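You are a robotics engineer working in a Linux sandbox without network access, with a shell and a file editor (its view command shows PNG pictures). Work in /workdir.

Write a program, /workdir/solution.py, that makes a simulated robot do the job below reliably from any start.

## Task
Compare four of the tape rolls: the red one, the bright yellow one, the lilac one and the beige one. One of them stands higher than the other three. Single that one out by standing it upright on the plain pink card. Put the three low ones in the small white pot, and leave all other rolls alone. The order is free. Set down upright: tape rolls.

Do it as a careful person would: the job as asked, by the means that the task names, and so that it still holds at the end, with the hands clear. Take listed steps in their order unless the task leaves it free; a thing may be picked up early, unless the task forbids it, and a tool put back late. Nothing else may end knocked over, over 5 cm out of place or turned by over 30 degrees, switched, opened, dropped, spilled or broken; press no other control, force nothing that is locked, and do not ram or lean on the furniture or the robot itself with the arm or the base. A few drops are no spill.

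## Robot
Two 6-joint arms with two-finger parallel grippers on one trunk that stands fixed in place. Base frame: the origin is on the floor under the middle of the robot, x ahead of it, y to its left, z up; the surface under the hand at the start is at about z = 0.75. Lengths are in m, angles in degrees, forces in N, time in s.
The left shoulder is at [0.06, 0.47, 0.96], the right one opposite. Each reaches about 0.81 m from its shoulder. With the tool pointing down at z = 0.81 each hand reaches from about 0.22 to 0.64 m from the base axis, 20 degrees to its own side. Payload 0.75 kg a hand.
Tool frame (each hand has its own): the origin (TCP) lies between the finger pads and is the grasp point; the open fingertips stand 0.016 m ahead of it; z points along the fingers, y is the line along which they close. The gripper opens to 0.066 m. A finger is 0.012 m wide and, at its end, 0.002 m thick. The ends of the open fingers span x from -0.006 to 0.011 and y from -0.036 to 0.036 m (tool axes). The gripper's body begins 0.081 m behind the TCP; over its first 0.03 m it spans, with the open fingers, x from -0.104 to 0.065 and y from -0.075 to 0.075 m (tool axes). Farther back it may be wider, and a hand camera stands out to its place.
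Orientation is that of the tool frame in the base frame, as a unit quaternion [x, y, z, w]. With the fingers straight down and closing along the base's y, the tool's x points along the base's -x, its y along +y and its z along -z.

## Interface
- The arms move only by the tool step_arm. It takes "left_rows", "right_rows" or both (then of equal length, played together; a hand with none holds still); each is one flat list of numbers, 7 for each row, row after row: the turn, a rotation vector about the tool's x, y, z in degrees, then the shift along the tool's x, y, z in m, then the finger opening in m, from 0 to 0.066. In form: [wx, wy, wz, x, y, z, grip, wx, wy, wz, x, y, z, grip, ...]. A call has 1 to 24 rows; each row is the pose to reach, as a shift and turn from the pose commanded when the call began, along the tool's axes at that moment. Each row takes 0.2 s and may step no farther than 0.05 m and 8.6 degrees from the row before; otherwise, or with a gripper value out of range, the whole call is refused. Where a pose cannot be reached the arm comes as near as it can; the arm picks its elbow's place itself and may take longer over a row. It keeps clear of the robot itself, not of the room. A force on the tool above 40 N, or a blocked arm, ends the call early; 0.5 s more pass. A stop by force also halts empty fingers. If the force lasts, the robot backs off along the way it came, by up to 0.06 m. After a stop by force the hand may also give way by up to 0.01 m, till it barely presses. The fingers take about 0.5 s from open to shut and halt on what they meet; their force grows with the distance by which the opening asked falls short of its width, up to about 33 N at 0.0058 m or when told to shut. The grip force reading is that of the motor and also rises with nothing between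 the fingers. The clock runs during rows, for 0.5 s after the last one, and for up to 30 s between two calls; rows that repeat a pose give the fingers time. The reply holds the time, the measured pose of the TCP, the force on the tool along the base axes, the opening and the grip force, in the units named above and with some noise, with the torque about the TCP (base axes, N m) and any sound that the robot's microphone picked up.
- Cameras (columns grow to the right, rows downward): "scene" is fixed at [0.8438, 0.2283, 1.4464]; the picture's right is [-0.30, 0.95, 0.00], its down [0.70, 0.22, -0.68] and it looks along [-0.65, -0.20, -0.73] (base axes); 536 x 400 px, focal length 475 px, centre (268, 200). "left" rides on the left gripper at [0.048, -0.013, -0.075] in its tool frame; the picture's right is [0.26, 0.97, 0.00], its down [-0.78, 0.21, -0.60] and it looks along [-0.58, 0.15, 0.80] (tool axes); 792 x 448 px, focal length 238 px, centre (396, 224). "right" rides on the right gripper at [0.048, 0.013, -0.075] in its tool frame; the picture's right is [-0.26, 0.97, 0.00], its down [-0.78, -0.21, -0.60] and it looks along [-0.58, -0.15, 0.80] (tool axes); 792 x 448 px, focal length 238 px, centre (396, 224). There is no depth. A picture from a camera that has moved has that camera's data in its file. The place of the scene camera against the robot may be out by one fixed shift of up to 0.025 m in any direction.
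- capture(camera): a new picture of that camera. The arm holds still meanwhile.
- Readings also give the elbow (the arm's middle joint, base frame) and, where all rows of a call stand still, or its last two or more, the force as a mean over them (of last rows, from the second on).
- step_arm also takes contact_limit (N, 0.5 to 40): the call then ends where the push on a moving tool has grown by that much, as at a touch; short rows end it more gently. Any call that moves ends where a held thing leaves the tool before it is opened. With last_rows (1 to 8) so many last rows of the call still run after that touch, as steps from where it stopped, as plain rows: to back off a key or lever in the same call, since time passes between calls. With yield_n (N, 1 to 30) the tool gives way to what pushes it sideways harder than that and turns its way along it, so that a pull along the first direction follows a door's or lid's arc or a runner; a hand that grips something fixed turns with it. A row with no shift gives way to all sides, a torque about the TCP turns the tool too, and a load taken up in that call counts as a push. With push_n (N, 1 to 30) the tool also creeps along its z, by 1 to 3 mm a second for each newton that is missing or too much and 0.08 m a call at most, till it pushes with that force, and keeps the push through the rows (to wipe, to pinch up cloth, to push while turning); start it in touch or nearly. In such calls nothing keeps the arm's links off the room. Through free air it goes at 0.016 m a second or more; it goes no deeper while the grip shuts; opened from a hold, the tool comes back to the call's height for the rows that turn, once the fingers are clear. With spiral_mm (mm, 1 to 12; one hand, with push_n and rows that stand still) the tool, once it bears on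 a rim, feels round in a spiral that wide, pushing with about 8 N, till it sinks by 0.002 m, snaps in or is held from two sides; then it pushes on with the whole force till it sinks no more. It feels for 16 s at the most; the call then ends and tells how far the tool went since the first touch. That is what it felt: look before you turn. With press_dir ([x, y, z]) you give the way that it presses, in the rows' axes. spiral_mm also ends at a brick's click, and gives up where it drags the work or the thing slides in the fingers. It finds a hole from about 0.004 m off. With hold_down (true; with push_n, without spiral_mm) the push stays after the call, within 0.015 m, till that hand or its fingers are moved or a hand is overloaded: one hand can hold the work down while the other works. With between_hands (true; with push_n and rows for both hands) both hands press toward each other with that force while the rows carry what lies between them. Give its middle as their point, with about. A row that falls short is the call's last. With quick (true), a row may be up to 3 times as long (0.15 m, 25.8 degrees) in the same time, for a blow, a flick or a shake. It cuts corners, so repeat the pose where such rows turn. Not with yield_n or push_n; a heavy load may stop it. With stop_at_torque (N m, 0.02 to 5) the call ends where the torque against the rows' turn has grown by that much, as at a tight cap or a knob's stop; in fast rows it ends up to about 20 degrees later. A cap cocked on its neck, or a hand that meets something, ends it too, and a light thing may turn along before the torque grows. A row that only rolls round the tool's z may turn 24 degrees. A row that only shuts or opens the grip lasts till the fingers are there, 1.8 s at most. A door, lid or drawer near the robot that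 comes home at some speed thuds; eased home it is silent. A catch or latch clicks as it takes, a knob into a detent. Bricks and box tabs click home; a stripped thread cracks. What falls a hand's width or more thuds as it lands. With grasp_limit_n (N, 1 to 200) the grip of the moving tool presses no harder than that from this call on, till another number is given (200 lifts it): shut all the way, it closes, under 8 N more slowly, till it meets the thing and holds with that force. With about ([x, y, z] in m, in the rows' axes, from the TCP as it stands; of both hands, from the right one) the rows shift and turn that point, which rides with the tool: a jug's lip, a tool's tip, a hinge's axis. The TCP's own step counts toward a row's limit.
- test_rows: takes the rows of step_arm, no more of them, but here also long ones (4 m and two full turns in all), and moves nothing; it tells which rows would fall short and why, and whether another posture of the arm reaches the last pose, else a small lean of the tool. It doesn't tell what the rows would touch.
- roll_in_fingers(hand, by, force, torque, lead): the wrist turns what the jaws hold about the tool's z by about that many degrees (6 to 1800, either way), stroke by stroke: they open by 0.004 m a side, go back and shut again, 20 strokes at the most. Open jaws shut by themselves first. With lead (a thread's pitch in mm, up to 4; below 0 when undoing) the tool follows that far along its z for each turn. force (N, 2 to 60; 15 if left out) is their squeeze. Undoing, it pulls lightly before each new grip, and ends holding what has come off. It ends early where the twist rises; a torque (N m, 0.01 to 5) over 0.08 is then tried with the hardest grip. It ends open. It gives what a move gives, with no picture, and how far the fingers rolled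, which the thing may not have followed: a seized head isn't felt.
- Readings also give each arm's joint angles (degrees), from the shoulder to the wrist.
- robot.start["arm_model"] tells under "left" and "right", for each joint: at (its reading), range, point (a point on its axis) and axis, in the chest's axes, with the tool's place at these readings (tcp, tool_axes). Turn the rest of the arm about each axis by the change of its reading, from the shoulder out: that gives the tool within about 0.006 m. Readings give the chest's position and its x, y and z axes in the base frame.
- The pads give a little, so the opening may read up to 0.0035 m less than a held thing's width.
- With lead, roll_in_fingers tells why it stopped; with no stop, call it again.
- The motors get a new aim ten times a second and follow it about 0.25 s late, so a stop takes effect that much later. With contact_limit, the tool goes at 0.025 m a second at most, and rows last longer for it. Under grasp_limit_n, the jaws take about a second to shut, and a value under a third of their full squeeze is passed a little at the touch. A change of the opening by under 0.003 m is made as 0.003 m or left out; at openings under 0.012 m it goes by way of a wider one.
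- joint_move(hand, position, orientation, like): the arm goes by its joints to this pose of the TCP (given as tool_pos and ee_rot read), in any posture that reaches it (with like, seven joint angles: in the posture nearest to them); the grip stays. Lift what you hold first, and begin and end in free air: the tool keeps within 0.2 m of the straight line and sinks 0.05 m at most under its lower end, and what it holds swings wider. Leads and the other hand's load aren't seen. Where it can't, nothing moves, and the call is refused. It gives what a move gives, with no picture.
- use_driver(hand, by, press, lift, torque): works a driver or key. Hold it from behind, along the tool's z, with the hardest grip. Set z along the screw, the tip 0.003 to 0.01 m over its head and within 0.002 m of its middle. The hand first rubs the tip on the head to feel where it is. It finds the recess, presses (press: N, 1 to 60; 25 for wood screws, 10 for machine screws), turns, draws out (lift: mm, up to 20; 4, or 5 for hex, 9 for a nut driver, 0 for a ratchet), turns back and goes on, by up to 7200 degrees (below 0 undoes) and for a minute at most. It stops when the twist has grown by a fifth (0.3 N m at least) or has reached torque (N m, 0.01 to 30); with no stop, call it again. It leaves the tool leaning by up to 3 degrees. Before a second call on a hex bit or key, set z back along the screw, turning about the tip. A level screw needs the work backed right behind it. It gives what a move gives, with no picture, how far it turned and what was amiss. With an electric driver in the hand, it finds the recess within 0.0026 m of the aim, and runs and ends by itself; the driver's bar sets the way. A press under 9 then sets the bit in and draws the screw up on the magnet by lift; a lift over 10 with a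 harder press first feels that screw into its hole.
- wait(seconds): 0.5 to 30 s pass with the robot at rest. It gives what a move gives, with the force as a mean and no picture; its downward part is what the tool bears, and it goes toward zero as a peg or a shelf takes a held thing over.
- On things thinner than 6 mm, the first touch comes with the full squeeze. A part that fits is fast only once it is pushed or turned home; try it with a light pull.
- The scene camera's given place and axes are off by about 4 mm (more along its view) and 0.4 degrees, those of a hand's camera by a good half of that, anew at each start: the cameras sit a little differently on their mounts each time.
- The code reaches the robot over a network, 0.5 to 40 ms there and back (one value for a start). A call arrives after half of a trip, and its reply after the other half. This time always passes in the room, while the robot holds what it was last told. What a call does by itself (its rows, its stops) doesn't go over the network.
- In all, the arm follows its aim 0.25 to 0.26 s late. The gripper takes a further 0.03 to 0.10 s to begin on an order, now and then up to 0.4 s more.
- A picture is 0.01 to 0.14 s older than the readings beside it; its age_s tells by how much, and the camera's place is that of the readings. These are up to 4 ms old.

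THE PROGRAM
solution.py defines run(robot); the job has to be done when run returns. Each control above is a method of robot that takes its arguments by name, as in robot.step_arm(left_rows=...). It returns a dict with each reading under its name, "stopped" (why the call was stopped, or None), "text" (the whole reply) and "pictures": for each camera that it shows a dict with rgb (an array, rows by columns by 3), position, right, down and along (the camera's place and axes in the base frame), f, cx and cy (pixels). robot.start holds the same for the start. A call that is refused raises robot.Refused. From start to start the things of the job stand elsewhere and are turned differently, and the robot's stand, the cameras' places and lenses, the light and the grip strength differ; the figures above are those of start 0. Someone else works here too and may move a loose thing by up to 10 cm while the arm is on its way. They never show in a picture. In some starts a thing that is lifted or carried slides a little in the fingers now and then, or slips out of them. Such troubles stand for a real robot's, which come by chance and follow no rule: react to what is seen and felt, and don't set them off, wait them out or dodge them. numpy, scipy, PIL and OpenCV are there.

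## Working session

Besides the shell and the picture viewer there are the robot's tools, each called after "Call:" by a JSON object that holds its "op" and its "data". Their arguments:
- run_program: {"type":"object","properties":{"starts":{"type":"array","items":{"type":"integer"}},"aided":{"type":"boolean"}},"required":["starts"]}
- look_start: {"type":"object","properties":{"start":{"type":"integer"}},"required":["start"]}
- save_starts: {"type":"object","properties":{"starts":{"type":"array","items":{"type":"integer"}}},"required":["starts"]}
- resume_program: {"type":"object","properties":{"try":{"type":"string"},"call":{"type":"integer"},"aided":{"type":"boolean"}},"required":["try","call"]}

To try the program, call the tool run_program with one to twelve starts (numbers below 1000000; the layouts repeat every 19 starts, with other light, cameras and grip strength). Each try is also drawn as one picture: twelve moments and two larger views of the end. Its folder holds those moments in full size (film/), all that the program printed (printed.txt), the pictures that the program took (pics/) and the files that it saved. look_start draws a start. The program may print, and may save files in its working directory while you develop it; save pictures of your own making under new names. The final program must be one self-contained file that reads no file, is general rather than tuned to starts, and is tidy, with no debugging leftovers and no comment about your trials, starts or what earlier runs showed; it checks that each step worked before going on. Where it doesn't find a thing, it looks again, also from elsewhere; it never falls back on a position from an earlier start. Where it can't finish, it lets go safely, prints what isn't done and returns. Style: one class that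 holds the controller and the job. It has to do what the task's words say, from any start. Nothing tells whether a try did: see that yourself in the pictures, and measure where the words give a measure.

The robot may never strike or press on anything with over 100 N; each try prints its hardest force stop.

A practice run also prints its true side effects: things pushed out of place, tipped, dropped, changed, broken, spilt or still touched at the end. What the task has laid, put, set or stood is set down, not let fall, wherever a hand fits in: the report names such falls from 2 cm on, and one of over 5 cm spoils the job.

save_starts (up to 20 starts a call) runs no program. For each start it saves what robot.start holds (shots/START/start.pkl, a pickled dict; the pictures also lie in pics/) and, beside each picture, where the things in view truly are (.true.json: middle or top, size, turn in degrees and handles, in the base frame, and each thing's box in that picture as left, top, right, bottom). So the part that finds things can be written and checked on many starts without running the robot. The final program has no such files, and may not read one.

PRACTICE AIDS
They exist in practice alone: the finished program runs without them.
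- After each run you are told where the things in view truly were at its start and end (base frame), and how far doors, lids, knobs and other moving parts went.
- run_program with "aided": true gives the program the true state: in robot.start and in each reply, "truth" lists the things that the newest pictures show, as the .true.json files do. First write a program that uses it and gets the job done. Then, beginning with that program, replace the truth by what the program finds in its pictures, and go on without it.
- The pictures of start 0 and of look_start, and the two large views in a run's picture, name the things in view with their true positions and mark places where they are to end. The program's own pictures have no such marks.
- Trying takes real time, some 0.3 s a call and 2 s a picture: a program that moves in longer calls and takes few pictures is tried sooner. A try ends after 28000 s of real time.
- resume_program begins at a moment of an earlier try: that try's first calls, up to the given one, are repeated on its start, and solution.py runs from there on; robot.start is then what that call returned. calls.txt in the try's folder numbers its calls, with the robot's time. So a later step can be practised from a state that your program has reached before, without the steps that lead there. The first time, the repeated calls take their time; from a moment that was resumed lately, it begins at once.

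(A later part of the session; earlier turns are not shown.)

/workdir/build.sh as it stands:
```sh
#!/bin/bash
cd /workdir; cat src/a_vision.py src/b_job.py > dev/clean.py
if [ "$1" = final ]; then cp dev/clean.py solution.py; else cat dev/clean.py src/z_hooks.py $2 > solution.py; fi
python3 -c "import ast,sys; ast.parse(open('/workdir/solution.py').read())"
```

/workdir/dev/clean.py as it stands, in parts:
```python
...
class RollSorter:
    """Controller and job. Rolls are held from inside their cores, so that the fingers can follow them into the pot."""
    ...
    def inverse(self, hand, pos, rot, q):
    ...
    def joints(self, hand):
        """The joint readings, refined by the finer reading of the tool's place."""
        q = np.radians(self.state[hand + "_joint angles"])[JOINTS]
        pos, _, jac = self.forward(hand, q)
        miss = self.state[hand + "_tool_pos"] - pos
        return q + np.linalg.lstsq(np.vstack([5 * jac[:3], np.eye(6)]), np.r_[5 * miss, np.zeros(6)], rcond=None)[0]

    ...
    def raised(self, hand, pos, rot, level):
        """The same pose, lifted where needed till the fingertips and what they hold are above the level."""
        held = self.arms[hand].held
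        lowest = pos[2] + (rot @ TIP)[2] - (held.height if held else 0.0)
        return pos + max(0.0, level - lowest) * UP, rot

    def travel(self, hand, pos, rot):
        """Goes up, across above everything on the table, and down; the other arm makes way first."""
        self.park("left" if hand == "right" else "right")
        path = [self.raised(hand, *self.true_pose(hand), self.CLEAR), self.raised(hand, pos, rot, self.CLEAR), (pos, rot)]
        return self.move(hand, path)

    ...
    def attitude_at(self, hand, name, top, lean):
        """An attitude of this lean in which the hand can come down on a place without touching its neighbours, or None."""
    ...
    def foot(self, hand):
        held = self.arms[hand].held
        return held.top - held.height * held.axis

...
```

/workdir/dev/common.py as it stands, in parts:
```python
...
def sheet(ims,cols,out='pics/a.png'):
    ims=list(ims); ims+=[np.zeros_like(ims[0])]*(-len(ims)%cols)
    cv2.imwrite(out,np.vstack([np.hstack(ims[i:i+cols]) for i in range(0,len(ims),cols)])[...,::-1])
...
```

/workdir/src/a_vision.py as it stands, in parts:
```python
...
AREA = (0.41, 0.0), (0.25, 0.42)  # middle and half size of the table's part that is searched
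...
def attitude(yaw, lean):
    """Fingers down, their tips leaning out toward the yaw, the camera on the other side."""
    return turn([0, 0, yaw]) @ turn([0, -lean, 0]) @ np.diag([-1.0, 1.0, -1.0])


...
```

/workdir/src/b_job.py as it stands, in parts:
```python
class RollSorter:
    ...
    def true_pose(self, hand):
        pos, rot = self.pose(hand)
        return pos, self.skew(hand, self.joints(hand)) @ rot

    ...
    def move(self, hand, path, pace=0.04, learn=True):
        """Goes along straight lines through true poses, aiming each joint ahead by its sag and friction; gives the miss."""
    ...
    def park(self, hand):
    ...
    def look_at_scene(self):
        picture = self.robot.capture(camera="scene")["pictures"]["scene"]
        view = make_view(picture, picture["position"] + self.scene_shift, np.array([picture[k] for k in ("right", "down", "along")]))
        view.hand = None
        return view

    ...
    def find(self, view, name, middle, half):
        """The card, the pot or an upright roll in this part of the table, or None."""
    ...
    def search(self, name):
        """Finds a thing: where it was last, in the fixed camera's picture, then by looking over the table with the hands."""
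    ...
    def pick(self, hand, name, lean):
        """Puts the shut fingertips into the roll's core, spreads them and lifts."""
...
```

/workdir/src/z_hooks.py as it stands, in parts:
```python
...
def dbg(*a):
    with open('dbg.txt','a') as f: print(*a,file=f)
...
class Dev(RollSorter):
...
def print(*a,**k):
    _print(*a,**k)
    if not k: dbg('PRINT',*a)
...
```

```bash
cd /workdir; grep -v PIC runs/010_start7/dbg.txt | cut -c1-200 | sed 's/  */ /g' | awk 'NR<=22 || NR>=100'
```

```text
 find red [0.347 0.1864 0.765 ] h 0.0150 match 0.67 seen 1.00 col 1.00 dT [ 15. -14.6 -0. ] cpu 0.11
 find yellow [ 0.4011 -0.2311 0.765 ] h 0.0150 match 0.67 seen 1.00 col 1.00 dT [ 15.1 -11.1 -0. ] cpu 0.09
 find lilac [ 0.4767 -0.2759 0.765 ] h 0.0150 match 0.73 seen 1.00 col 1.00 dT [ 14.7 -10.9 -0. ] cpu 0.08
 find beige [0.3504 0.0336 0.794 ] h 0.0440 match 0.95 seen 1.00 col 1.00 dT [ 15.4 -13.4 -1. ] cpu 0.13
 find pot [ 0.3688 -0.0519 0.82 ] h 0.0700 match 0.69 seen 1.00 col 1.00 dT [ 14.8 -12.9 -0. ] cpu 0.07
 find card [ 0.49 -0.03 0.75] h 0.0000 match 0.95 seen 1.00 col 1.00 dT [ 15. -13. 0.] cpu 0.07
right t 7.0 goal [ 0.4786 -0.275 0.8959] err [-2. 0.5 -1.4] [-0.4 0.6 -0.1] F [-12.7, -5.4, 2.2] w 0.066 [0.08 0.89 0.25] [0.21 0.95 0.39] 
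 find lilac [ 0.4598 -0.2651 0.7629] h 0.0150 match 0.92 seen 1.00 col 1.00 dT [-2.2 -0.1 -2.1] skew [ 3.9 0.6 -1.8] cpu 0.04
right t 8.9 goal [ 0.4028 -0.2299 0.8959] err [-0.2 -0.8 -3.2] [ 0.2 0.1 -0.2] F [12.8, 9.5, -1.8] w 0.066 [0.01 0.93 0.49] [0.25 0.97 0.26] 
 find yellow [ 0.3849 -0.223 0.7616] h 0.0150 match 0.91 seen 1.00 col 1.00 dT [-1.1 -3. -3.4] skew [ 3.2 1.8 -1.7] cpu 0.06
right t 10.5 goal [ 0.3654 -0.2669 0.9828] err [ 1.4 -1.2 0.9] [-0.2 -0.5 -0. ] F [6.1, 5.2, -4.2] w 0.066 [-0. 0.83 0.49] [0.24 0.91 0.26] 
left t 15.3 goal [0.3516 0.0319 0.8959] err [ 0.5 0.5 -4.6] [0.4 0.4 0.2] F [-10.0, 16.6, -1.7] w 0.066 [-0.04 1.06 0.21] [0.19 0.86 0.37] 
 find beige [0.334 0.0546 0.798 ] h 0.0440 match 0.85 seen 1.00 col 1.00 dT [-1. 7.6 3. ] skew [-1.1 -2.1 -0.3] cpu 0.09
left t 17.6 goal [0.3485 0.1849 0.8959] err [ 0.8 -0.8 -2.2] [0. 0.3 0.4] F [11.7, -12.1, -2.1] w 0.066 [-0.09 1.28 0.07] [0.17 0.98 0.45] 
 find red [0.3286 0.205 0.7643] h 0.0150 match 0.97 seen 1.00 col 1.00 dT [-3.4 4. -0.7] skew [-0.3 -2.2 -0.5] cpu 0.04
PRINT Heights in mm: yellow 10, lilac 13, red 14, beige 48
=== BRING yellow pot
PLAN yellow right lean 4 pot [ 0.3688 -0.0519 0.82 ]
left t 19.2 goal [0.3277 0.232 0.9827] err [ 0.5 -0.2 -0.4] [-0.1 -0.4 0.1] F [3.0, -3.3, -5.5] w 0.066 [-0.05 1.21 0.07] [0.19 0.94 0.45] T yellow [0.386, -0.22, 0.757] tilt 0 z [0.75, 0.765] 
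right t 23.1 goal [ 0.3868 -0.2216 0.8659] err [-2.2 1.3 -1.6] [-0.4 0.5 -0.3] F [-9.6, -8.8, 2.2] w 0.066 [0.17 0.94 0.47] [0.14 0.85 0.24] T yellow [0.386, -0.22, 0.757] tilt 0 z [0.75, 0.765] 
 find yellow [ 0.3868 -0.2245 0.7618] h 0.0104 match 0.87 seen 1.00 col 1.00 dT [ 0.8 -4.5 -3.2] skew [ 3. 1.2 -2. ] cpu 0.03
right t 24.7 goal [ 0.3886 -0.2231 0.8086] err [ 1.4 -0.7 0.9] [ 0.1 -0.3 -0.2] F [1.6, 2.0, 5.5] w 0.0 [0.12 0.86 0.51] [0.11 0.89 0.22] T yellow [0.386, -0.22, 0.757] tilt 0 z [0.75, 0.765] 
 held [ 3.5 -0.4 6.2] axis [ 0.9 -0.6]
 find pot [ 0.3576 -0.0301 0.8211] h 0.0700 match 0.76 seen 0.73 col 1.00 dT [3.6 8.9 1.1] skew [-0.7 -3.7 -0.5] cpu 0.06
left t 101.4 goal [ 0.3595 -0.0324 0.8662] err [-0.6 1.6 -9.7] [0.8 0.4 0.2] F [16.8, -29.1, -2.6] w 0.0138 [-0.02 1.3 0.52] [0.16 1.29 0.56] T red [0.354, -0.038, 0.839] tilt 1 z [0.831, 0.848] 
 held [ 3.5 -0.3 5.9] axis [ 1.5 -1.3]
 find pot [ 0.3572 -0.0305 0.8218] h 0.0700 match 0.84 seen 0.66 col 0.97 dT [3.2 8.5 1.8] skew [-0.6 -3.7 -1. ] cpu 0.09
left t 102.2 goal [ 0.3591 -0.0329 0.8496] err [ 0.9 -0.1 3.8] [-0.1 -0.1 0.2] F [13.5, -21.0, 0.5] w 0.0138 [-0.02 1.3 0.35] [0.16 1.29 0.66] T red [0.355, -0.04, 0.836] tilt 1 z [0.829, 0.844]
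 held [ 3.5 -0.2 5.9] axis [ 1.1 -0.5]
 find pot [ 0.3574 -0.0303 0.8218] h 0.0700 match 0.82 seen 0.68 col 1.00 dT [3.4 8.7 1.8] skew [-0.6 -3.7 -1. ] cpu 0.06
ENTRY (np.float64(0.04261962892568226), array([ 0., -0., 0.]))
left t 103.8 goal [ 0.3593 -0.0329 0.8309] err [-1.5 0.8 -5.6] [ 0.4 0.2 -0.1] F [3.4, -4.3, 5.3] w 0.0138 [-0.02 1.46 0.52] [0.16 1.2 0.56] T red [0.353, -0.039, 0.808] tilt 1 z [0.8, 0.816] 
left t 104.6 goal [ 0.3593 -0.0329 0.8203] err [-0.6 -0.3 -2.3] [-0.1 -0.1 0. ] F [2.7, -5.1, 4.9] w 0.0138 [-0.02 1.46 0.52] [0.16 1.2 0.56] T red [0.353, -0.04, 0.801] tilt 1 z [0.793, 0.809] 
left t 105.5 goal [ 0.3593 -0.0329 0.8096] err [-0.8 1.4 -0.5] [0.5 0.2 0. ] F [-4.2, 4.0, 6.0] w 0.0138 [-0.02 1.46 0.52] [0.16 1.2 0.56] T red [0.353, -0.038, 0.792] tilt 1 z [0.784, 0.8] 
left t 106.4 goal [ 0.3593 -0.0329 0.799 ] err [ 0.2 -1. 9.5] [-0.2 -0.1 -0.2] F [6.5, -13.1, 18.1] w 0.0138 [-0.02 1.46 0.52] [0.16 1.2 0.56] T red [0.354, -0.041, 0.791] tilt 0 z [0.784, 0.799
GRIP left 0.001 -> 0.0 t 107.1 T red [0.354, -0.04, 0.792] tilt 0 z [0.784, 0.799] T pot [0.354, -0.039, 0.785] tilt 0 z [0.75, 0.82]
left t 108.6 goal [ 0.3585 -0.0322 0.8659] err [ 0.5 1.7 -2.7] [0.6 0.2 0.3] F [0.0, 0.6, -8.0] w 0.0 [-0.02 1.6 0.47] [0.16 1.27 0.54] T red [0.353, -0.039, 0.791] tilt 0 z [0.784, 0.799] 
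left t 110.2 goal [0.3464 0.025 0.945 ] err [-0.9 -0.5 1.6] [-0.1 -0.1 0.2] F [13.2, -20.6, 1.1] w 0.0 [0.04 1.48 0.53] [0.19 1.21 0.51] T red [0.353, -0.039, 0.791] tilt 0 z [0.784, 0.799] 
right t 115.8 goal [ 0.3586 -0.0286 0.8959] err [-0.7 -1.4 -2.8] [-0.3 0.4 -0.4] F [-9.7, -16.1, -1.7] w 0.066 [0.01 1.34 0.42] [0.19 1.14 0.32] T red [0.353, -0.039, 0.791] tilt 0 z [0.784, 0.799] 
 find pot [ 0.3582 -0.0482 0.8193] h 0.0700 match 0.76 seen 1.00 col 1.00 dT [ 4.2 -9.2 -0.7] skew [ 1. 0.3 -0.6] cpu 0.12
INPOT red True 1.00 T red [0.353, -0.039, 0.791] tilt 0 z [0.784, 0.799] T pot [0.354, -0.039, 0.785] tilt 0 z [0.75, 0.82]
=== BRING beige card
PLAN beige right lean 12 card [ 0.49 -0.03 0.75]
right t 117.8 goal [0.3349 0.0564 0.8752] err [-1.3 -1.7 -1.9] [-0.3 0.3 -0.3] F [-10.2, -20.8, -0.1] w 0.066 [0.02 1.27 0.68] [0.19 1.18 0.46] T beige [0.335, 0.047, 0.772] tilt 0 z [0.75, 0.795] 
 find beige [0.3362 0.04 0.7938] h 0.0478 match 0.98 seen 1.00 col 1.00 dT [ 1.2 -7. -1.2] skew [ 2. 0.8 -2.9] cpu 0.09
right t 119.0 goal [0.3372 0.0418 0.8411] err [-0.3 -0.4 -0.2] [-0.3 0. 0.1] F [10.5, 20.8, -2.5] w 0.0 [0.03 1.27 0.56] [0.2 1.18 0.53] T beige [0.335, 0.047, 0.772] tilt 0 z [0.75, 0.795] 
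 find beige [0.3374 0.0412 0.7929] h 0.0478 match 0.97 seen 0.92 col 1.00 dT [ 2.4 -5.8 -2.1] skew [ 2.2 0.8 -3.5] cpu 0.11
right t 120.1 goal [0.3384 0.043 0.8202] err [-0.1 -1.5 -3.1] [-0.4 -0.1 -0.2] F [0.3, 2.1, 4.7] w 0.0 [0.03 1.34 0.56] [0.2 1.14 0.53] T beige [0.335, 0.047, 0.772] tilt 0 z [0.75, 0.795] 
 find beige [0.3376 0.0415 0.7934] h 0.0478 match 0.95 seen 0.67 col 1.00 dT [ 2.6 -5.5 -1.6] skew [ 2.2 0.8 -3.6] cpu 0.15
right t 121.6 goal [0.3386 0.0433 0.8006] err [-0.4 -1.2 -2.4] [-0.4 0.3 -0. ] F [-0.5, -0.1, 4.4] w 0.0 [0.03 1.34 0.56] [0.2 1.14 0.53] T beige [0.335, 0.047, 0.772] tilt 0 z [0.75, 0.795] 
GRIP right 0.03 -> 0.0114 t 127.1 T beige [0.336, 0.046, 0.773] tilt 0 z [0.75, 0.795] T pot [0.354, -0.039, 0.785] tilt 0 z [0.75, 0.82]
right t 128.3 goal [0.3387 0.0438 0.8189] err [ 1.2 0.2 -3.4] [-0.4 -0.1 0.1] F [0.5, 1.3, -8.7] w 0.0114 [0.03 1.6 0.3 ] [0.2 1.28 0.39] T beige [0.337, 0.046, 0.789] tilt 0 z [0.767, 0.812] 
 held [ 3.6 -0.2 5.5] axis [-0.4 0.5]
right t 131.4 goal [ 0.49 -0.0275 0.9138] err [ 1.2 -1.7 -14.2] [-0.8 0.6 0.2] F [6.3, 6.4, -0.1] w 0.0117 [-0.05 1.86 0.56] [0.15 1.14 0.53] T beige [0.5, -0.018, 0.902] tilt 5 z [0.877, 0.9
 held [3.8 0.2 4.6] axis [-0.2 0.7]
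 find card [ 0.454 -0.054 0.75 ] h 0.0000 match 0.88 seen 0.48 col 1.00 dT [-21. -37. 0.] skew [ 2.1 0.3 -3. ] cpu 0.03
right t 133.2 goal [ 0.4543 -0.0515 0.8381] err [-2.3 -1.9 0.3] [-0.3 0.2 -0.1] F [-0.5, -1.1, -6.4] w 0.0117 [-0.04 1.67 0.81] [0.14 1.04 0.39] T beige [0.438, -0.066, 0.794] tilt 3 z [0.77, 0.8
 held [3.6 0.2 5.6] axis [-0.4 0.5]
 find card None skew [ 2. 0.3 -3.6] cpu 0.03
right t 134.8 goal [ 0.4542 -0.0517 0.9138] err [ 2.6 -0.5 0.4] [ 0. -0.6 0.1] F [-15.5, -14.7, -3.6] w 0.0117 [-0.04 1.69 0.75] [0.14 1.03 0.35] T beige [0.456, -0.051, 0.888] tilt 2 z [0.865, 
 held [3.9 0.3 5.4] axis [-1.3 0.1]
 find card [ 0.476 -0.026 0.75 ] h 0.0000 match 0.96 seen 0.32 col 1.00 dT [ 1. -9. 0.] skew [ 2.1 0.3 -3.3] cpu 0.04
right t 136.8 goal [ 0.4764 -0.0234 0.8389] err [1.4 1.1 3.8] [ 0.4 -0.3 0. ] F [-17.2, -19.2, 0.7] w 0.0117 [-0.05 1.61 0.59] [0.15 1.07 0.27] T beige [0.477, -0.021, 0.817] tilt 2 z [0.793, 0.84
 held [ 3.6 -0. 6.3] axis [-1.2 -0. ]
 find card [ 0.468 -0.034 0.75 ] h 0.0000 match 0.96 seen 0.41 col 1.00 dT [ -7. -17. 0.] skew [ 2.1 0.4 -3.4] cpu 0.03
right t 138.1 goal [ 0.4677 -0.0315 0.8102] err [-0.1 0.8 -2.4] [ 0.1 -0.1 -0. ] F [20.8, 20.4, -4.4] w 0.012 [-0.05 1.72 0.58] [0.15 1.13 0.27] T beige [0.467, -0.03, 0.782] tilt 1 z [0.759, 0.80
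right t 139.2 goal [ 0.4677 -0.0315 0.7982] err [-0.4 -0.1 1.2] [ 0.1 -0.1 -0.2] F [-8.0, -8.9, 4.1] w 0.012 [-0.05 1.72 0.58] [0.15 1.13 0.27] T beige [0.467, -0.031, 0.773] tilt 1 z [0.75, 0.796
GRIP right 0.001 -> 0.0 t 140.7 T beige [0.467, -0.03, 0.773] tilt 0 z [0.75, 0.795] T pot [0.354, -0.039, 0.785] tilt 0 z [0.75, 0.82]
right t 142.2 goal [ 0.4663 -0.0315 0.866 ] err [ 0.1 -0.1 -0.5] [ 0. 0. -0.1] F [2.2, 0.5, -8.9] w 0.0 [-0.05 1.72 0.62] [0.15 1.13 0.29] T beige [0.467, -0.03, 0.773] tilt 0 z [0.75, 0.795] 
right t 144.9 goal [ 0.4691 -0.0329 0.8959] err [-0.7 0.3 2.2] [ 0.1 -0.1 0.1] F [-17.9, -19.9, -2.9] w 0.066 [-0.04 1.57 0.72] [0.14 1.22 0.35] T beige [0.467, -0.03, 0.773] tilt 0 z [0.75, 0.7
 find beige [ 0.47 -0.0355 0.795 ] h 0.0478 match 0.95 seen 1.00 col 1.00 dT [ 3. -5.5 0. ] skew [ 2.6 0.1 -2.3] cpu 0.04
 find card [ 0.48 -0.024 0.75 ] h 0.0000 match 0.94 seen 0.56 col 1.00 dT [ 5. -7. 0.] skew [ 2.6 0.1 -2.3] cpu 0.03
right t 146.6 goal [ 0.4384 -0.0822 0.9735] err [ 0.8 -0.6 3.9] [ 0.1 -0.6 -0.2] F [16.2, 17.5, 2.2] w 0.066 [-0.04 1.41 0.69] [0.14 1.12 0.36] T beige [0.467, -0.03, 0.773] tilt 0 z [0.75, 0.795]
```

View /workdir/runs/010_start7/film.png

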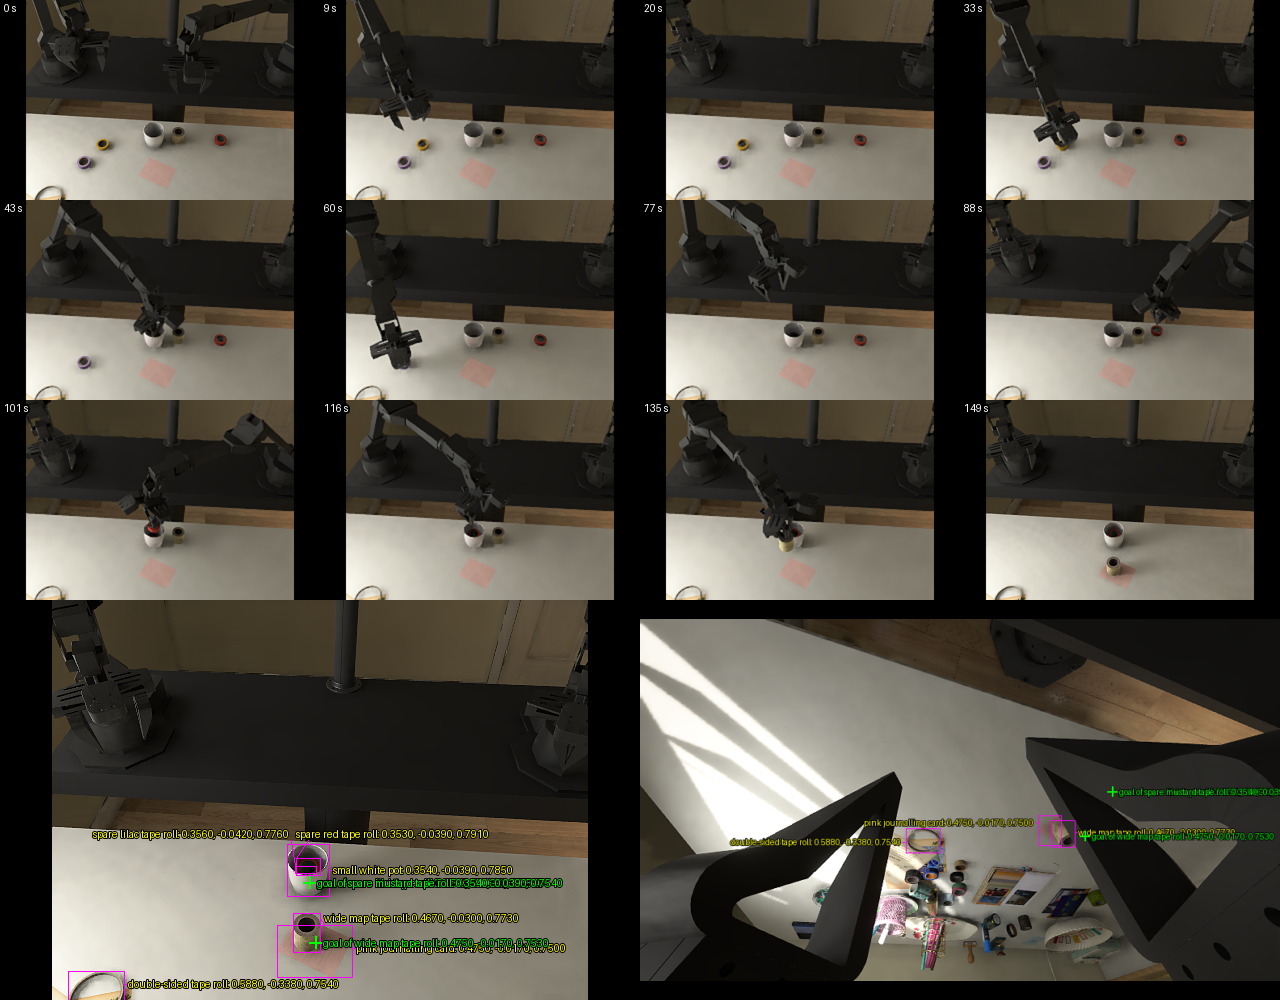

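```bash
cd /workdir; cat > dev/show2.py <<'EOF'
from common import *
S,L=pickle.load(open(glob.glob(f'runs/{sys.argv[1]}/log2.pkl')[0],'rb')); idx=eval(sys.argv[2]) if len(sys.argv)>2 else range(len(L)); cols=int(sys.argv[3]) if len(sys.argv)>3 else 5
full=len(sys.argv)>4
ims=[]
for i in idx:
    if i>=len(L): break
    e=L[i]; im=cv2.imdecode(e['pic']['rgb'],1)
    if full: im=cv2.resize(im,(792,448)) if e['cam']!='scene' else cv2.copyMakeBorder(cv2.resize(im,(600,448)),0,0,0,192,0)
    else: im=im[0:260,240:556].copy() if e['cam']!='scene' else cv2.resize(im,(316,260))
    cv2.putText(im,f"{i} {e.get('name','')[-30:]}",(3,14),0,.45,(0,255,255),1,cv2.LINE_AA); ims.append(im)
sheet(ims,cols)
EOF
grep -n -B1 -A3 "t 131.4\|t 133.2\|t 101.4" runs/010_start7/dbg.txt | cut -c1-220; sed -n 100,112p runs/010_start7/calls.txt | cut -c1-200; python3 dev/show2.py 010_start7 "range(35,45)"
```

```text
130-  find pot [ 0.3576 -0.0301  0.8211] h 0.0700 match 0.76 seen 0.73 col 1.00 dT [3.6 8.9 1.1] skew [-0.7 -3.7 -0.5] cpu 0.06
131:left t 101.4 goal [ 0.3595 -0.0324  0.8662] err [-0.6  1.6 -9.7] [0.8 0.4 0.2] F [16.8, -29.1, -2.6] w 0.0138 [-0.02  1.3   0.52] [0.16 1.29 0.56] T red [0.354, -0.038, 0.839] tilt 1 z [0.831, 0.848] 
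132-  PIC 29 left call 85
133-  held [ 3.5 -0.3  5.9] axis [ 1.5 -1.3]
134-  find pot [ 0.3572 -0.0305  0.8218] h 0.0700 match 0.84 seen 0.66 col 0.97 dT [3.2 8.5 1.8] skew [-0.6 -3.7 -1. ] cpu 0.09
--
166-  held [ 3.6 -0.2  5.5] axis [-0.4  0.5]
167:right t 131.4 goal [ 0.49   -0.0275  0.9138] err [  1.2  -1.7 -14.2] [-0.8  0.6  0.2] F [6.3, 6.4, -0.1] w 0.0117 [-0.05  1.86  0.56] [0.15 1.14 0.53] T beige [0.5, -0.018, 0.902] tilt 5 z [0.877, 0.927] 
168-  PIC 36 right call 109
169-  held [3.8 0.2 4.6] axis [-0.2  0.7]
170-  find card [ 0.454 -0.054  0.75 ] h 0.0000 match 0.88 seen 0.48 col 1.00 dT [-21. -37.   0.] skew [ 2.1  0.3 -3. ] cpu 0.03
171:right t 133.2 goal [ 0.4543 -0.0515  0.8381] err [-2.3 -1.9  0.3] [-0.3  0.2 -0.1] F [-0.5, -1.1, -6.4] w 0.0117 [-0.04  1.67  0.81] [0.14 1.04 0.39] T beige [0.438, -0.066, 0.794] tilt 3 z [0.77, 0.818] 
172-  PIC 37 right call 111
173-  held [3.6 0.2 5.6] axis [-0.4  0.5]
174-  find card None  skew [ 2.   0.3 -3.6] cpu 0.03
100 119.0 s step_arm
101 119.0 s capture
102 120.1 s step_arm
103 120.1 s capture
104 121.6 s step_arm
105 127.1 s step_arm
106 128.3 s step_arm
107 128.3 s capture
108 131.4 s step_arm
109 131.4 s capture
110 133.2 s step_arm
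111 133.2 s capture
112 134.8 s step_arm
```

View /workdir/pics/a.png

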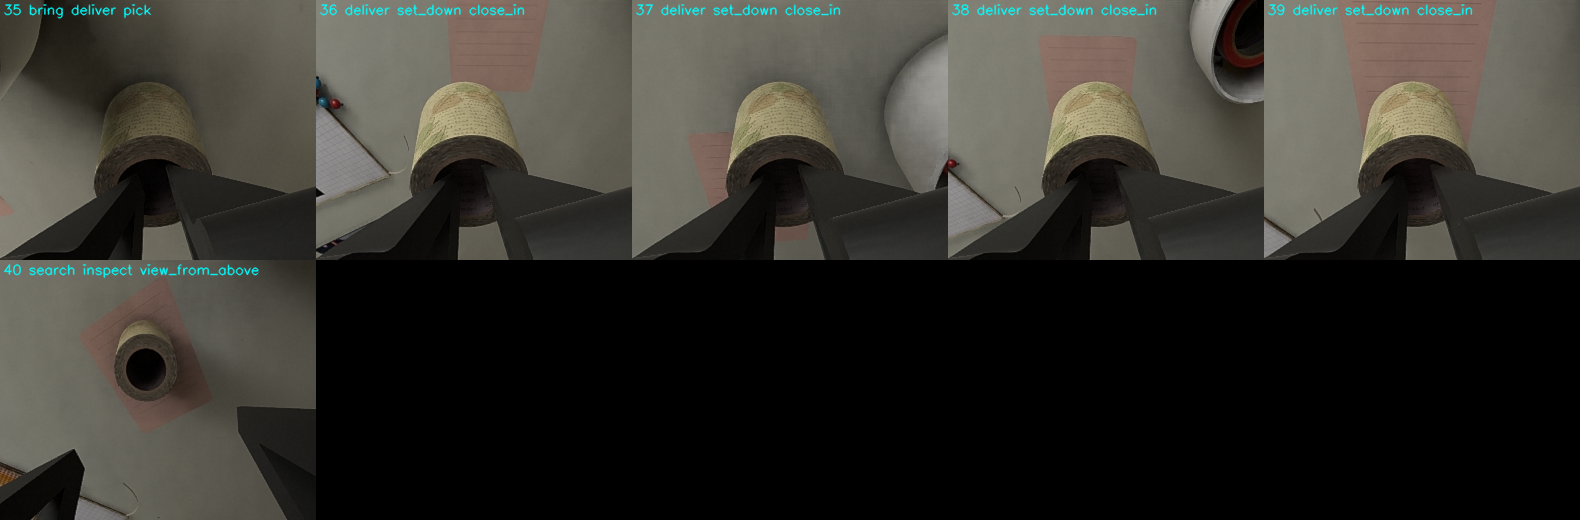

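```bash
cd /workdir; cat > dev/replay.py <<'EOF'
from common import *
import clean as C, types
def load(run):
    S,L=pickle.load(open(glob.glob(f'runs/{run}/log2.pkl')[0],'rb'))
    for e in L: e['pic']['rgb']=cv2.imdecode(e['pic']['rgb'],1)
    return S,L
def job_at(S,e):
    rb=types.SimpleNamespace(start=S,capture=lambda camera:{'pictures':{camera:e['pic']}})
    j=C.RollSorter.__new__(C.RollSorter); j.__dict__.update(pickle.loads(e['job'])); j.robot=rb; j.state=e['state']; return j
EOF
cat > dev/t16.py <<'EOF'
from replay import *
S,L=load('010_start7')
print([ (i,L[i]['pic']['age_s']) for i in range(34,41)])
for i in range(35,41): print(i,L[i]['state']['right_joint angles'],L[i]['state']['right_tool_pos'],L[i]['truth']['beige']['centre'])
j=job_at(S,L[35]); h='right'
def send(hand,aims):
    q=j.joints(h)
    for p,r in aims:
        q=j.inverse(h,p,r,q); print((p*1e3),np.degrees(q))
j.send=send
top=j.things['card'].top; rot=j.attitude_at(h,'card',top,j.arms[h].held.lean)
j.travel(h,*j.raised(h,top+.07*C.UP-rot@j.foot(h),rot,j.CLEAR))
EOF
python3 dev/t16.py
```

```text
[(34, 0.032), (35, 0.035), (36, 0.035), (37, 0.045), (38, 0.022), (39, 0.029), (40, 0.029)]
35 [61.7, 49.3, 0.0, 59.8, -1.1, 60.7, -4.0] [0.3399, 0.044, 0.8155] [0.337, 0.046, 0.789]
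36 [44.0, 63.6, 0.0, 15.5, 4.9, 93.3, -34.3] [0.4912, -0.0292, 0.8996] [0.5, -0.018, 0.902]
37 [45.0, 45.9, 0.0, 61.7, 5.5, 64.2, -36.3] [0.452, -0.0534, 0.8384] [0.438, -0.065, 0.795]
38 [44.8, 42.4, 0.0, 53.4, 4.9, 75.2, -36.3] [0.4568, -0.0522, 0.9142] [0.456, -0.051, 0.888]
39 [45.3, 56.3, 0.0, 40.9, 5.3, 73.7, -35.9] [0.4778, -0.0223, 0.8427] [0.477, -0.021, 0.817]
40 [47.4, 56.6, 0.0, 29.2, -1.2, 89.6, -2.9] [0.4684, -0.0326, 0.8981] [0.467, -0.03, 0.773]
[345.2   51.72 864.61] [61.6  45.29 58.31 -0.95 62.53 -4.35]
[344.35  49.91 898.42] [61.6  43.04 55.9  -0.95 67.17 -4.35]
[340.27  49.82 932.21] [61.95 41.44 52.32 -0.95 72.33 -4.35]
[339.87  48.99 947.56] [61.95 40.97 50.24 -0.95 74.87 -4.35]
[351.46  42.42 921.25] [60.54 43.71 49.93 -0.61 74.87 -6.12]
[372.83  31.65 921.19] [ 57.91  44.39  48.67   0.36  75.62 -10.77]
[402.31  17.42 921.22] [ 54.36  45.97  45.72   1.64  77.15 -17.01]
[434.38   1.89 921.26] [ 50.58  48.78  40.45   2.96  79.95 -23.6 ]
[463.73 -12.44 921.29] [ 47.23  52.87  32.67   4.08  84.09 -29.31]
[485.07 -23.02 921.28] [ 44.85  58.13  22.45   4.84  89.44 -33.13]
[493.08 -27.36 921.19] [ 43.95  63.2   12.38   5.15  94.59 -34.3 ]
[493.09 -27.36 921.31] [ 43.82  63.26  12.24   5.56  94.66 -34.3 ]
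```

```bash
cd /workdir; cat > dev/x1.py <<'EOF'
def work(s):
    for h in s.arms: s.park(h)
    h='right'; n='yellow'; s.cur=n; s.heights[n]=.015
    s.things[n]=s.find(s.look_at_scene(),n,*AREA); s.search(n); s.pick(h,n,np.radians(12)); a=s.arms[h]
    def rep(tag):
        p,R=s.true_pose(h); c=p+R@(a.held.top-.0075*a.held.axis); T=TRUTH[n]
        dbg('REP',tag,'t',s.state['t'],s.state[h+'_joint angles'],'true-read',((T['centre']-c)*1e3).round(1),T['tilt'])
    yaw=np.radians(25)
    for sw in (0,30):
      for r,pace in ((.45,.04),(.58,.04),(.45,.04),(.60,.04),(.45,.04),(.615,.04),(.45,.04),(.625,.04),(.55,.04),(.625,.01),(.55,.01)):
        if sw: r-=.006
        R=attitude(yaw+np.radians(sw),np.radians(12)); p=np.r_[a.shoulder[:2]+r*np.array([np.cos(yaw),np.sin(yaw)]),.9]
        s.move(h,[(p,R)],pace=pace); rep('r %.3f'%r)
        for k in range(2):
            s.state=s.robot.wait(seconds=.5); rep('   wait')
Dev.work=work
EOF
./build.sh dev dev/x1.py
```

```text
(no output)
```

Call:
{"op": "run_program", "data": {"starts": [7], "aided": true}}

```text
start 7: the program ran to its end; ended at 106 s after 81 calls; force stops 0; side effects: tape mustard is still touched; picture: runs/011_start7/film.png
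truly, at the start (base frame, m): wide map tape roll middle [0.335, 0.047, 0.772], turned 88.0 degrees; pink journalling card middle [0.475, -0.017, 0.75], turned -23.0 degrees; spare red tape roll middle [0.332, 0.201, 0.757], turned 6.0 degrees; white cup top [0.354, -0.039, 0.754], turned -167.0 degrees; spare lilac tape roll middle [0.462, -0.265, 0.757], turned -27.0 degrees; spare mustard tape roll middle [0.386, -0.22, 0.757], turned -160.0 degrees; small white pot middle [0.354, -0.039, 0.785], turned -167.0 degrees; curl of backing paper middle [0.616, 0.062, 0.753], its own corners [[0.645, 0.072, 0.75], [0.597, 0.035, 0.75], [0.597, 0.035, 0.756], [0.645, 0.072, 0.756]], 77% lying open; bead page marker middle [0.642, -0.021, 0.755], turned to 0.4 degrees (shut -100.0, open 100.0); bead page marker middle [0.643, -0.038, 0.755], turned to 0.4 degrees (shut -100.0, open 100.0); double-sided tape roll middle [0.588, -0.338, 0.754], turned 177.0 degrees; pen cap middle [0.549, 0.34, 0.756], turned -88.0 degrees; small kraft tape roll middle [0.66, -0.223, 0.756], turned -168.0 degrees
truly, at the end (base frame, m): wide map tape roll middle [0.335, 0.047, 0.772], turned 88.0 degrees; pink journalling card middle [0.475, -0.017, 0.75], turned -23.0 degrees; spare red tape roll middle [0.332, 0.201, 0.757], turned 6.0 degrees; white cup top [0.354, -0.039, 0.754], turned -167.0 degrees; spare lilac tape roll middle [0.462, -0.265, 0.757], turned -27.0 degrees; spare mustard tape roll middle [0.546, -0.244, 0.879], turned -145.0 degrees; double-sided tape roll middle [0.588, -0.338, 0.754], turned 177.0 degrees; small kraft tape roll middle [0.66, -0.223, 0.756], turned -168.0 degrees; playground photo middle [0.661, -0.308, 0.751], its own corners [[0.599, -0.281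, 0.751], [0.613, -0.356, 0.751], [0.723, -0.335, 0.751], [0.709, -0.26, 0.751]], 100% lying open; botanical book page middle [0.658, -0.328, 0.75], its own corners [[0.57, -0.29, 0.75], [0.605, -0.408, 0.75], [0.747, -0.366, 0.75], [0.712, -0.248, 0.75]], 100% lying open; black tape roll middle [0.719, -0.217, 0.756], turned 145.0 degrees; navy tape roll middle [0.715, -0.294, 0.757], turned -74.0 degrees; charcoal tape roll middle [0.732, -0.342, 0.761], turned -27.0 degrees; poem page middle [0.685, -0.406, 0.751], its own corners [[0.633, -0.295, 0.751], [0.566, -0.435, 0.75], [0.737, -0.515, 0.763], [0.805, -0.378, 0.75]], 100% lying open; peach paper sheet middle [0.734, -0.358, 0.75], its own corners [[0.635, -0.309, 0.75], [0.664, -0.443, 0.75], [0.833, -0.406, 0.75], [0.804, -0.272, 0.75]], 100% lying open; bead page marker middle [0.643, -0.038, 0.755], turned to 0.4 degrees (shut -100.0, open 100.0)
truly, parts that move: bead page marker turns from -100 (shut) to 100 (open) degrees: 0.4 at the start, 0.4 to 0.4 on the way, 0.4 at the end; bead page marker turns from -100 (shut) to 100 (open) degrees: 0.4 at the start, 0.4 to 0.4 on the way, 0.4 at the end; bead page marker turns from -100 (shut) to 100 (open) degrees: 0.4 at the start, 0.4 to 0.4 on the way, 0.4 at the end; tea-stained page turns from 0 (shut) to 180 (open) degrees: -0 at the start, -0 to -0 on the way, -0 at the end
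```

```bash
cd /workdir; grep REP runs/011_start7/dbg.txt | awk '{ if ($2=="wait") {c++; if (c%2==0) print} else print }' | cut -c1-130
```

```text
REP r 0.450 t 20.8 [25.8, 16.7, 0.0, 99.2, -2.6, 53.6, 0.7] true-read [-1.6  1.8  1.9] 0
REP    wait t 22.8 [25.7, 16.7, 0.0, 99.1, -2.6, 53.7, 0.7] true-read [-1.1  1.6  2.1] 1
REP r 0.580 t 24.3 [25.8, 42.3, 0.0, 57.0, -2.5, 70.4, 0.8] true-read [-1.5  0.7  2.5] 1
REP    wait t 26.3 [25.8, 42.4, 0.0, 56.6, -2.5, 70.7, 0.8] true-read [-1.2  0.1  1.6] 1
REP r 0.450 t 27.8 [25.8, 17.1, 0.0, 99.0, -2.5, 53.6, 1.0] true-read [-0.7  1.6  1.7] 1
REP    wait t 29.8 [25.9, 16.9, 0.0, 99.3, -2.5, 53.4, 1.1] true-read [-1.1  2.   2.3] 1
REP r 0.600 t 31.6 [25.9, 48.6, 0.0, 45.1, -2.5, 76.1, 0.5] true-read [-1.   0.7  2. ] 1
REP    wait t 33.6 [25.9, 48.8, 0.0, 44.8, -2.5, 76.3, 0.5] true-read [-1.9  0.4  1.6] 1
REP r 0.450 t 35.3 [25.6, 17.5, 0.0, 98.8, -2.5, 53.2, 0.8] true-read [-1.   1.2  1.3] 1
REP    wait t 37.3 [25.6, 17.3, 0.0, 99.1, -2.5, 53.1, 0.8] true-read [-0.7  1.   2.4] 1
REP r 0.615 t 39.2 [25.8, 55.2, 0.0, 32.3, -2.5, 82.1, 0.9] true-read [-0.3  0.5  4.2] 1
REP    wait t 41.3 [25.8, 55.4, 0.0, 31.8, -2.5, 82.5, 1.0] true-read [-1.6  0.2  1.9] 1
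REP r 0.450 t 43.2 [25.9, 17.1, 0.0, 99.1, -2.5, 53.4, 1.1] true-read [-1.1  1.   1.9] 1
REP    wait t 45.2 [25.9, 16.9, 0.0, 99.3, -2.5, 53.3, 1.1] true-read [-1.5  1.4  1.7] 1
REP r 0.625 t 47.1 [25.8, 61.8, 0.0, 20.0, -2.4, 88.6, 0.4] true-read [ 9.4  6.1 23.1] 3
REP    wait t 49.1 [25.8, 64.4, 0.0, 18.1, -2.4, 89.3, 0.4] true-read [-4.1 -0.5  1.2] 2
REP r 0.550 t 50.3 [25.8, 35.5, 0.0, 69.0, -2.4, 64.9, 0.8] true-read [-34.5 -14.9 -30.3] 5
REP    wait t 52.3 [25.8, 34.1, 0.0, 69.9, -2.4, 64.6, 0.8] true-read [-0.6  1.   1.6] 1
REP r 0.625 t 55.2 [25.8, 61.1, 0.0, 20.8, -2.5, 87.9, 0.8] true-read [ 5.   3.2 18.7] 3
REP    wait t 57.2 [25.8, 61.1, 0.0, 20.5, -2.5, 87.9, 0.8] true-read [-3.6 -0.2  0.4] 1
REP r 0.550 t 60.1 [25.7, 36.3, 0.0, 67.9, -2.4, 66.3, 0.8] true-read [-0.9  1.1  1.4] 1
REP    wait t 62.1 [25.7, 36.1, 0.0, 68.2, -2.4, 66.2, 0.8] true-read [-1.4  0.3  1.3] 1
REP r 0.444 t 64.3 [23.2, 16.7, 0.0, 99.4, 5.1, 55.1, -35.7] true-read [0.8 0.6 2.4] 1
REP    wait t 66.3 [23.1, 16.7, 0.0, 99.4, 5.2, 55.1, -35.8] true-read [0.8 0.9 2.1] 1
REP r 0.574 t 67.8 [23.4, 42.6, 0.0, 55.6, 4.3, 73.4, -33.2] true-read [0.3 0.2 2. ] 0
REP    wait t 69.8 [23.4, 42.7, 0.0, 55.3, 4.3, 73.5, -33.2] true-read [0.5 0.7 1.7] 0
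REP r 0.444 t 71.3 [22.9, 16.8, 0.0, 99.1, 5.5, 55.8, -36.0] true-read [0.3 0.6 1.5] 0
REP    wait t 73.3 [22.9, 16.6, 0.0, 99.3, 5.5, 55.7, -36.0] true-read [0.9 1.1 1.5] 0
REP r 0.594 t 75.0 [23.5, 49.3, 0.0, 43.0, 4.0, 79.1, -32.1] true-read [-0.3 -0.2  1.8] 0
REP    wait t 77.0 [23.5, 49.5, 0.0, 42.7, 4.0, 79.2, -32.1] true-read [-0.7  0.6  2. ] 0
REP r 0.444 t 78.8 [23.0, 17.5, 0.0, 98.7, 5.3, 55.7, -36.0] true-read [0.2 1.  1.7] 0
REP    wait t 80.8 [22.9, 17.2, 0.0, 99.0, 5.3, 55.7, -36.0] true-read [-0.1  0.8  2. ] 0
REP r 0.609 t 82.7 [23.6, 54.5, 0.0, 32.6, 4.1, 83.9, -31.9] true-read [0.7 0.7 3.3] 1
REP    wait t 84.7 [23.6, 54.7, 0.0, 32.2, 4.1, 84.2, -31.9] true-read [-0.4 -0.4  1.4] 1
REP r 0.444 t 86.6 [22.9, 16.5, 0.0, 99.8, 5.6, 55.1, -35.9] true-read [0.2 1.  2. ] 1
REP    wait t 88.7 [22.9, 16.4, 0.0, 100.0, 5.6, 55.0, -35.9] true-read [0.7 1.3 2. ] 0
REP r 0.619 t 90.6 [23.6, 60.6, 0.0, 22.5, 4.0, 88.9, -31.2] true-read [10.1  4.5 21.8] 3
REP    wait t 92.6 [23.6, 61.8, 0.0, 21.7, 4.0, 89.2, -31.2] true-read [-1.8 -0.7  0.5] 1
REP r 0.544 t 93.7 [23.4, 36.0, 0.0, 68.3, 4.3, 67.1, -33.7] true-read [-25.3  -9.6 -26.9] 5
REP    wait t 95.7 [23.4, 35.8, 0.0, 68.8, 4.3, 67.3, -33.7] true-read [0.8 0.4 1.4] 1
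REP r 0.619 t 98.6 [24.0, 63.4, 0.0, 18.1, 3.9, 91.7, -30.8] true-read [11.7  5.2 28.8] 3
REP    wait t 100.7 [24.0, 63.7, 0.0, 17.7, 3.9, 91.6, -30.8] true-read [-3.6 -1.5 -0.3] 2
REP r 0.544 t 103.6 [23.5, 35.9, 0.0, 69.3, 4.4, 67.9, -33.4] true-read [0.5 0.6 0.5] 2
REP    wait t 105.6 [23.5, 35.7, 0.0, 69.2, 4.4, 67.9, -33.4] true-read [-0.1  0.5  0.6] 1
```

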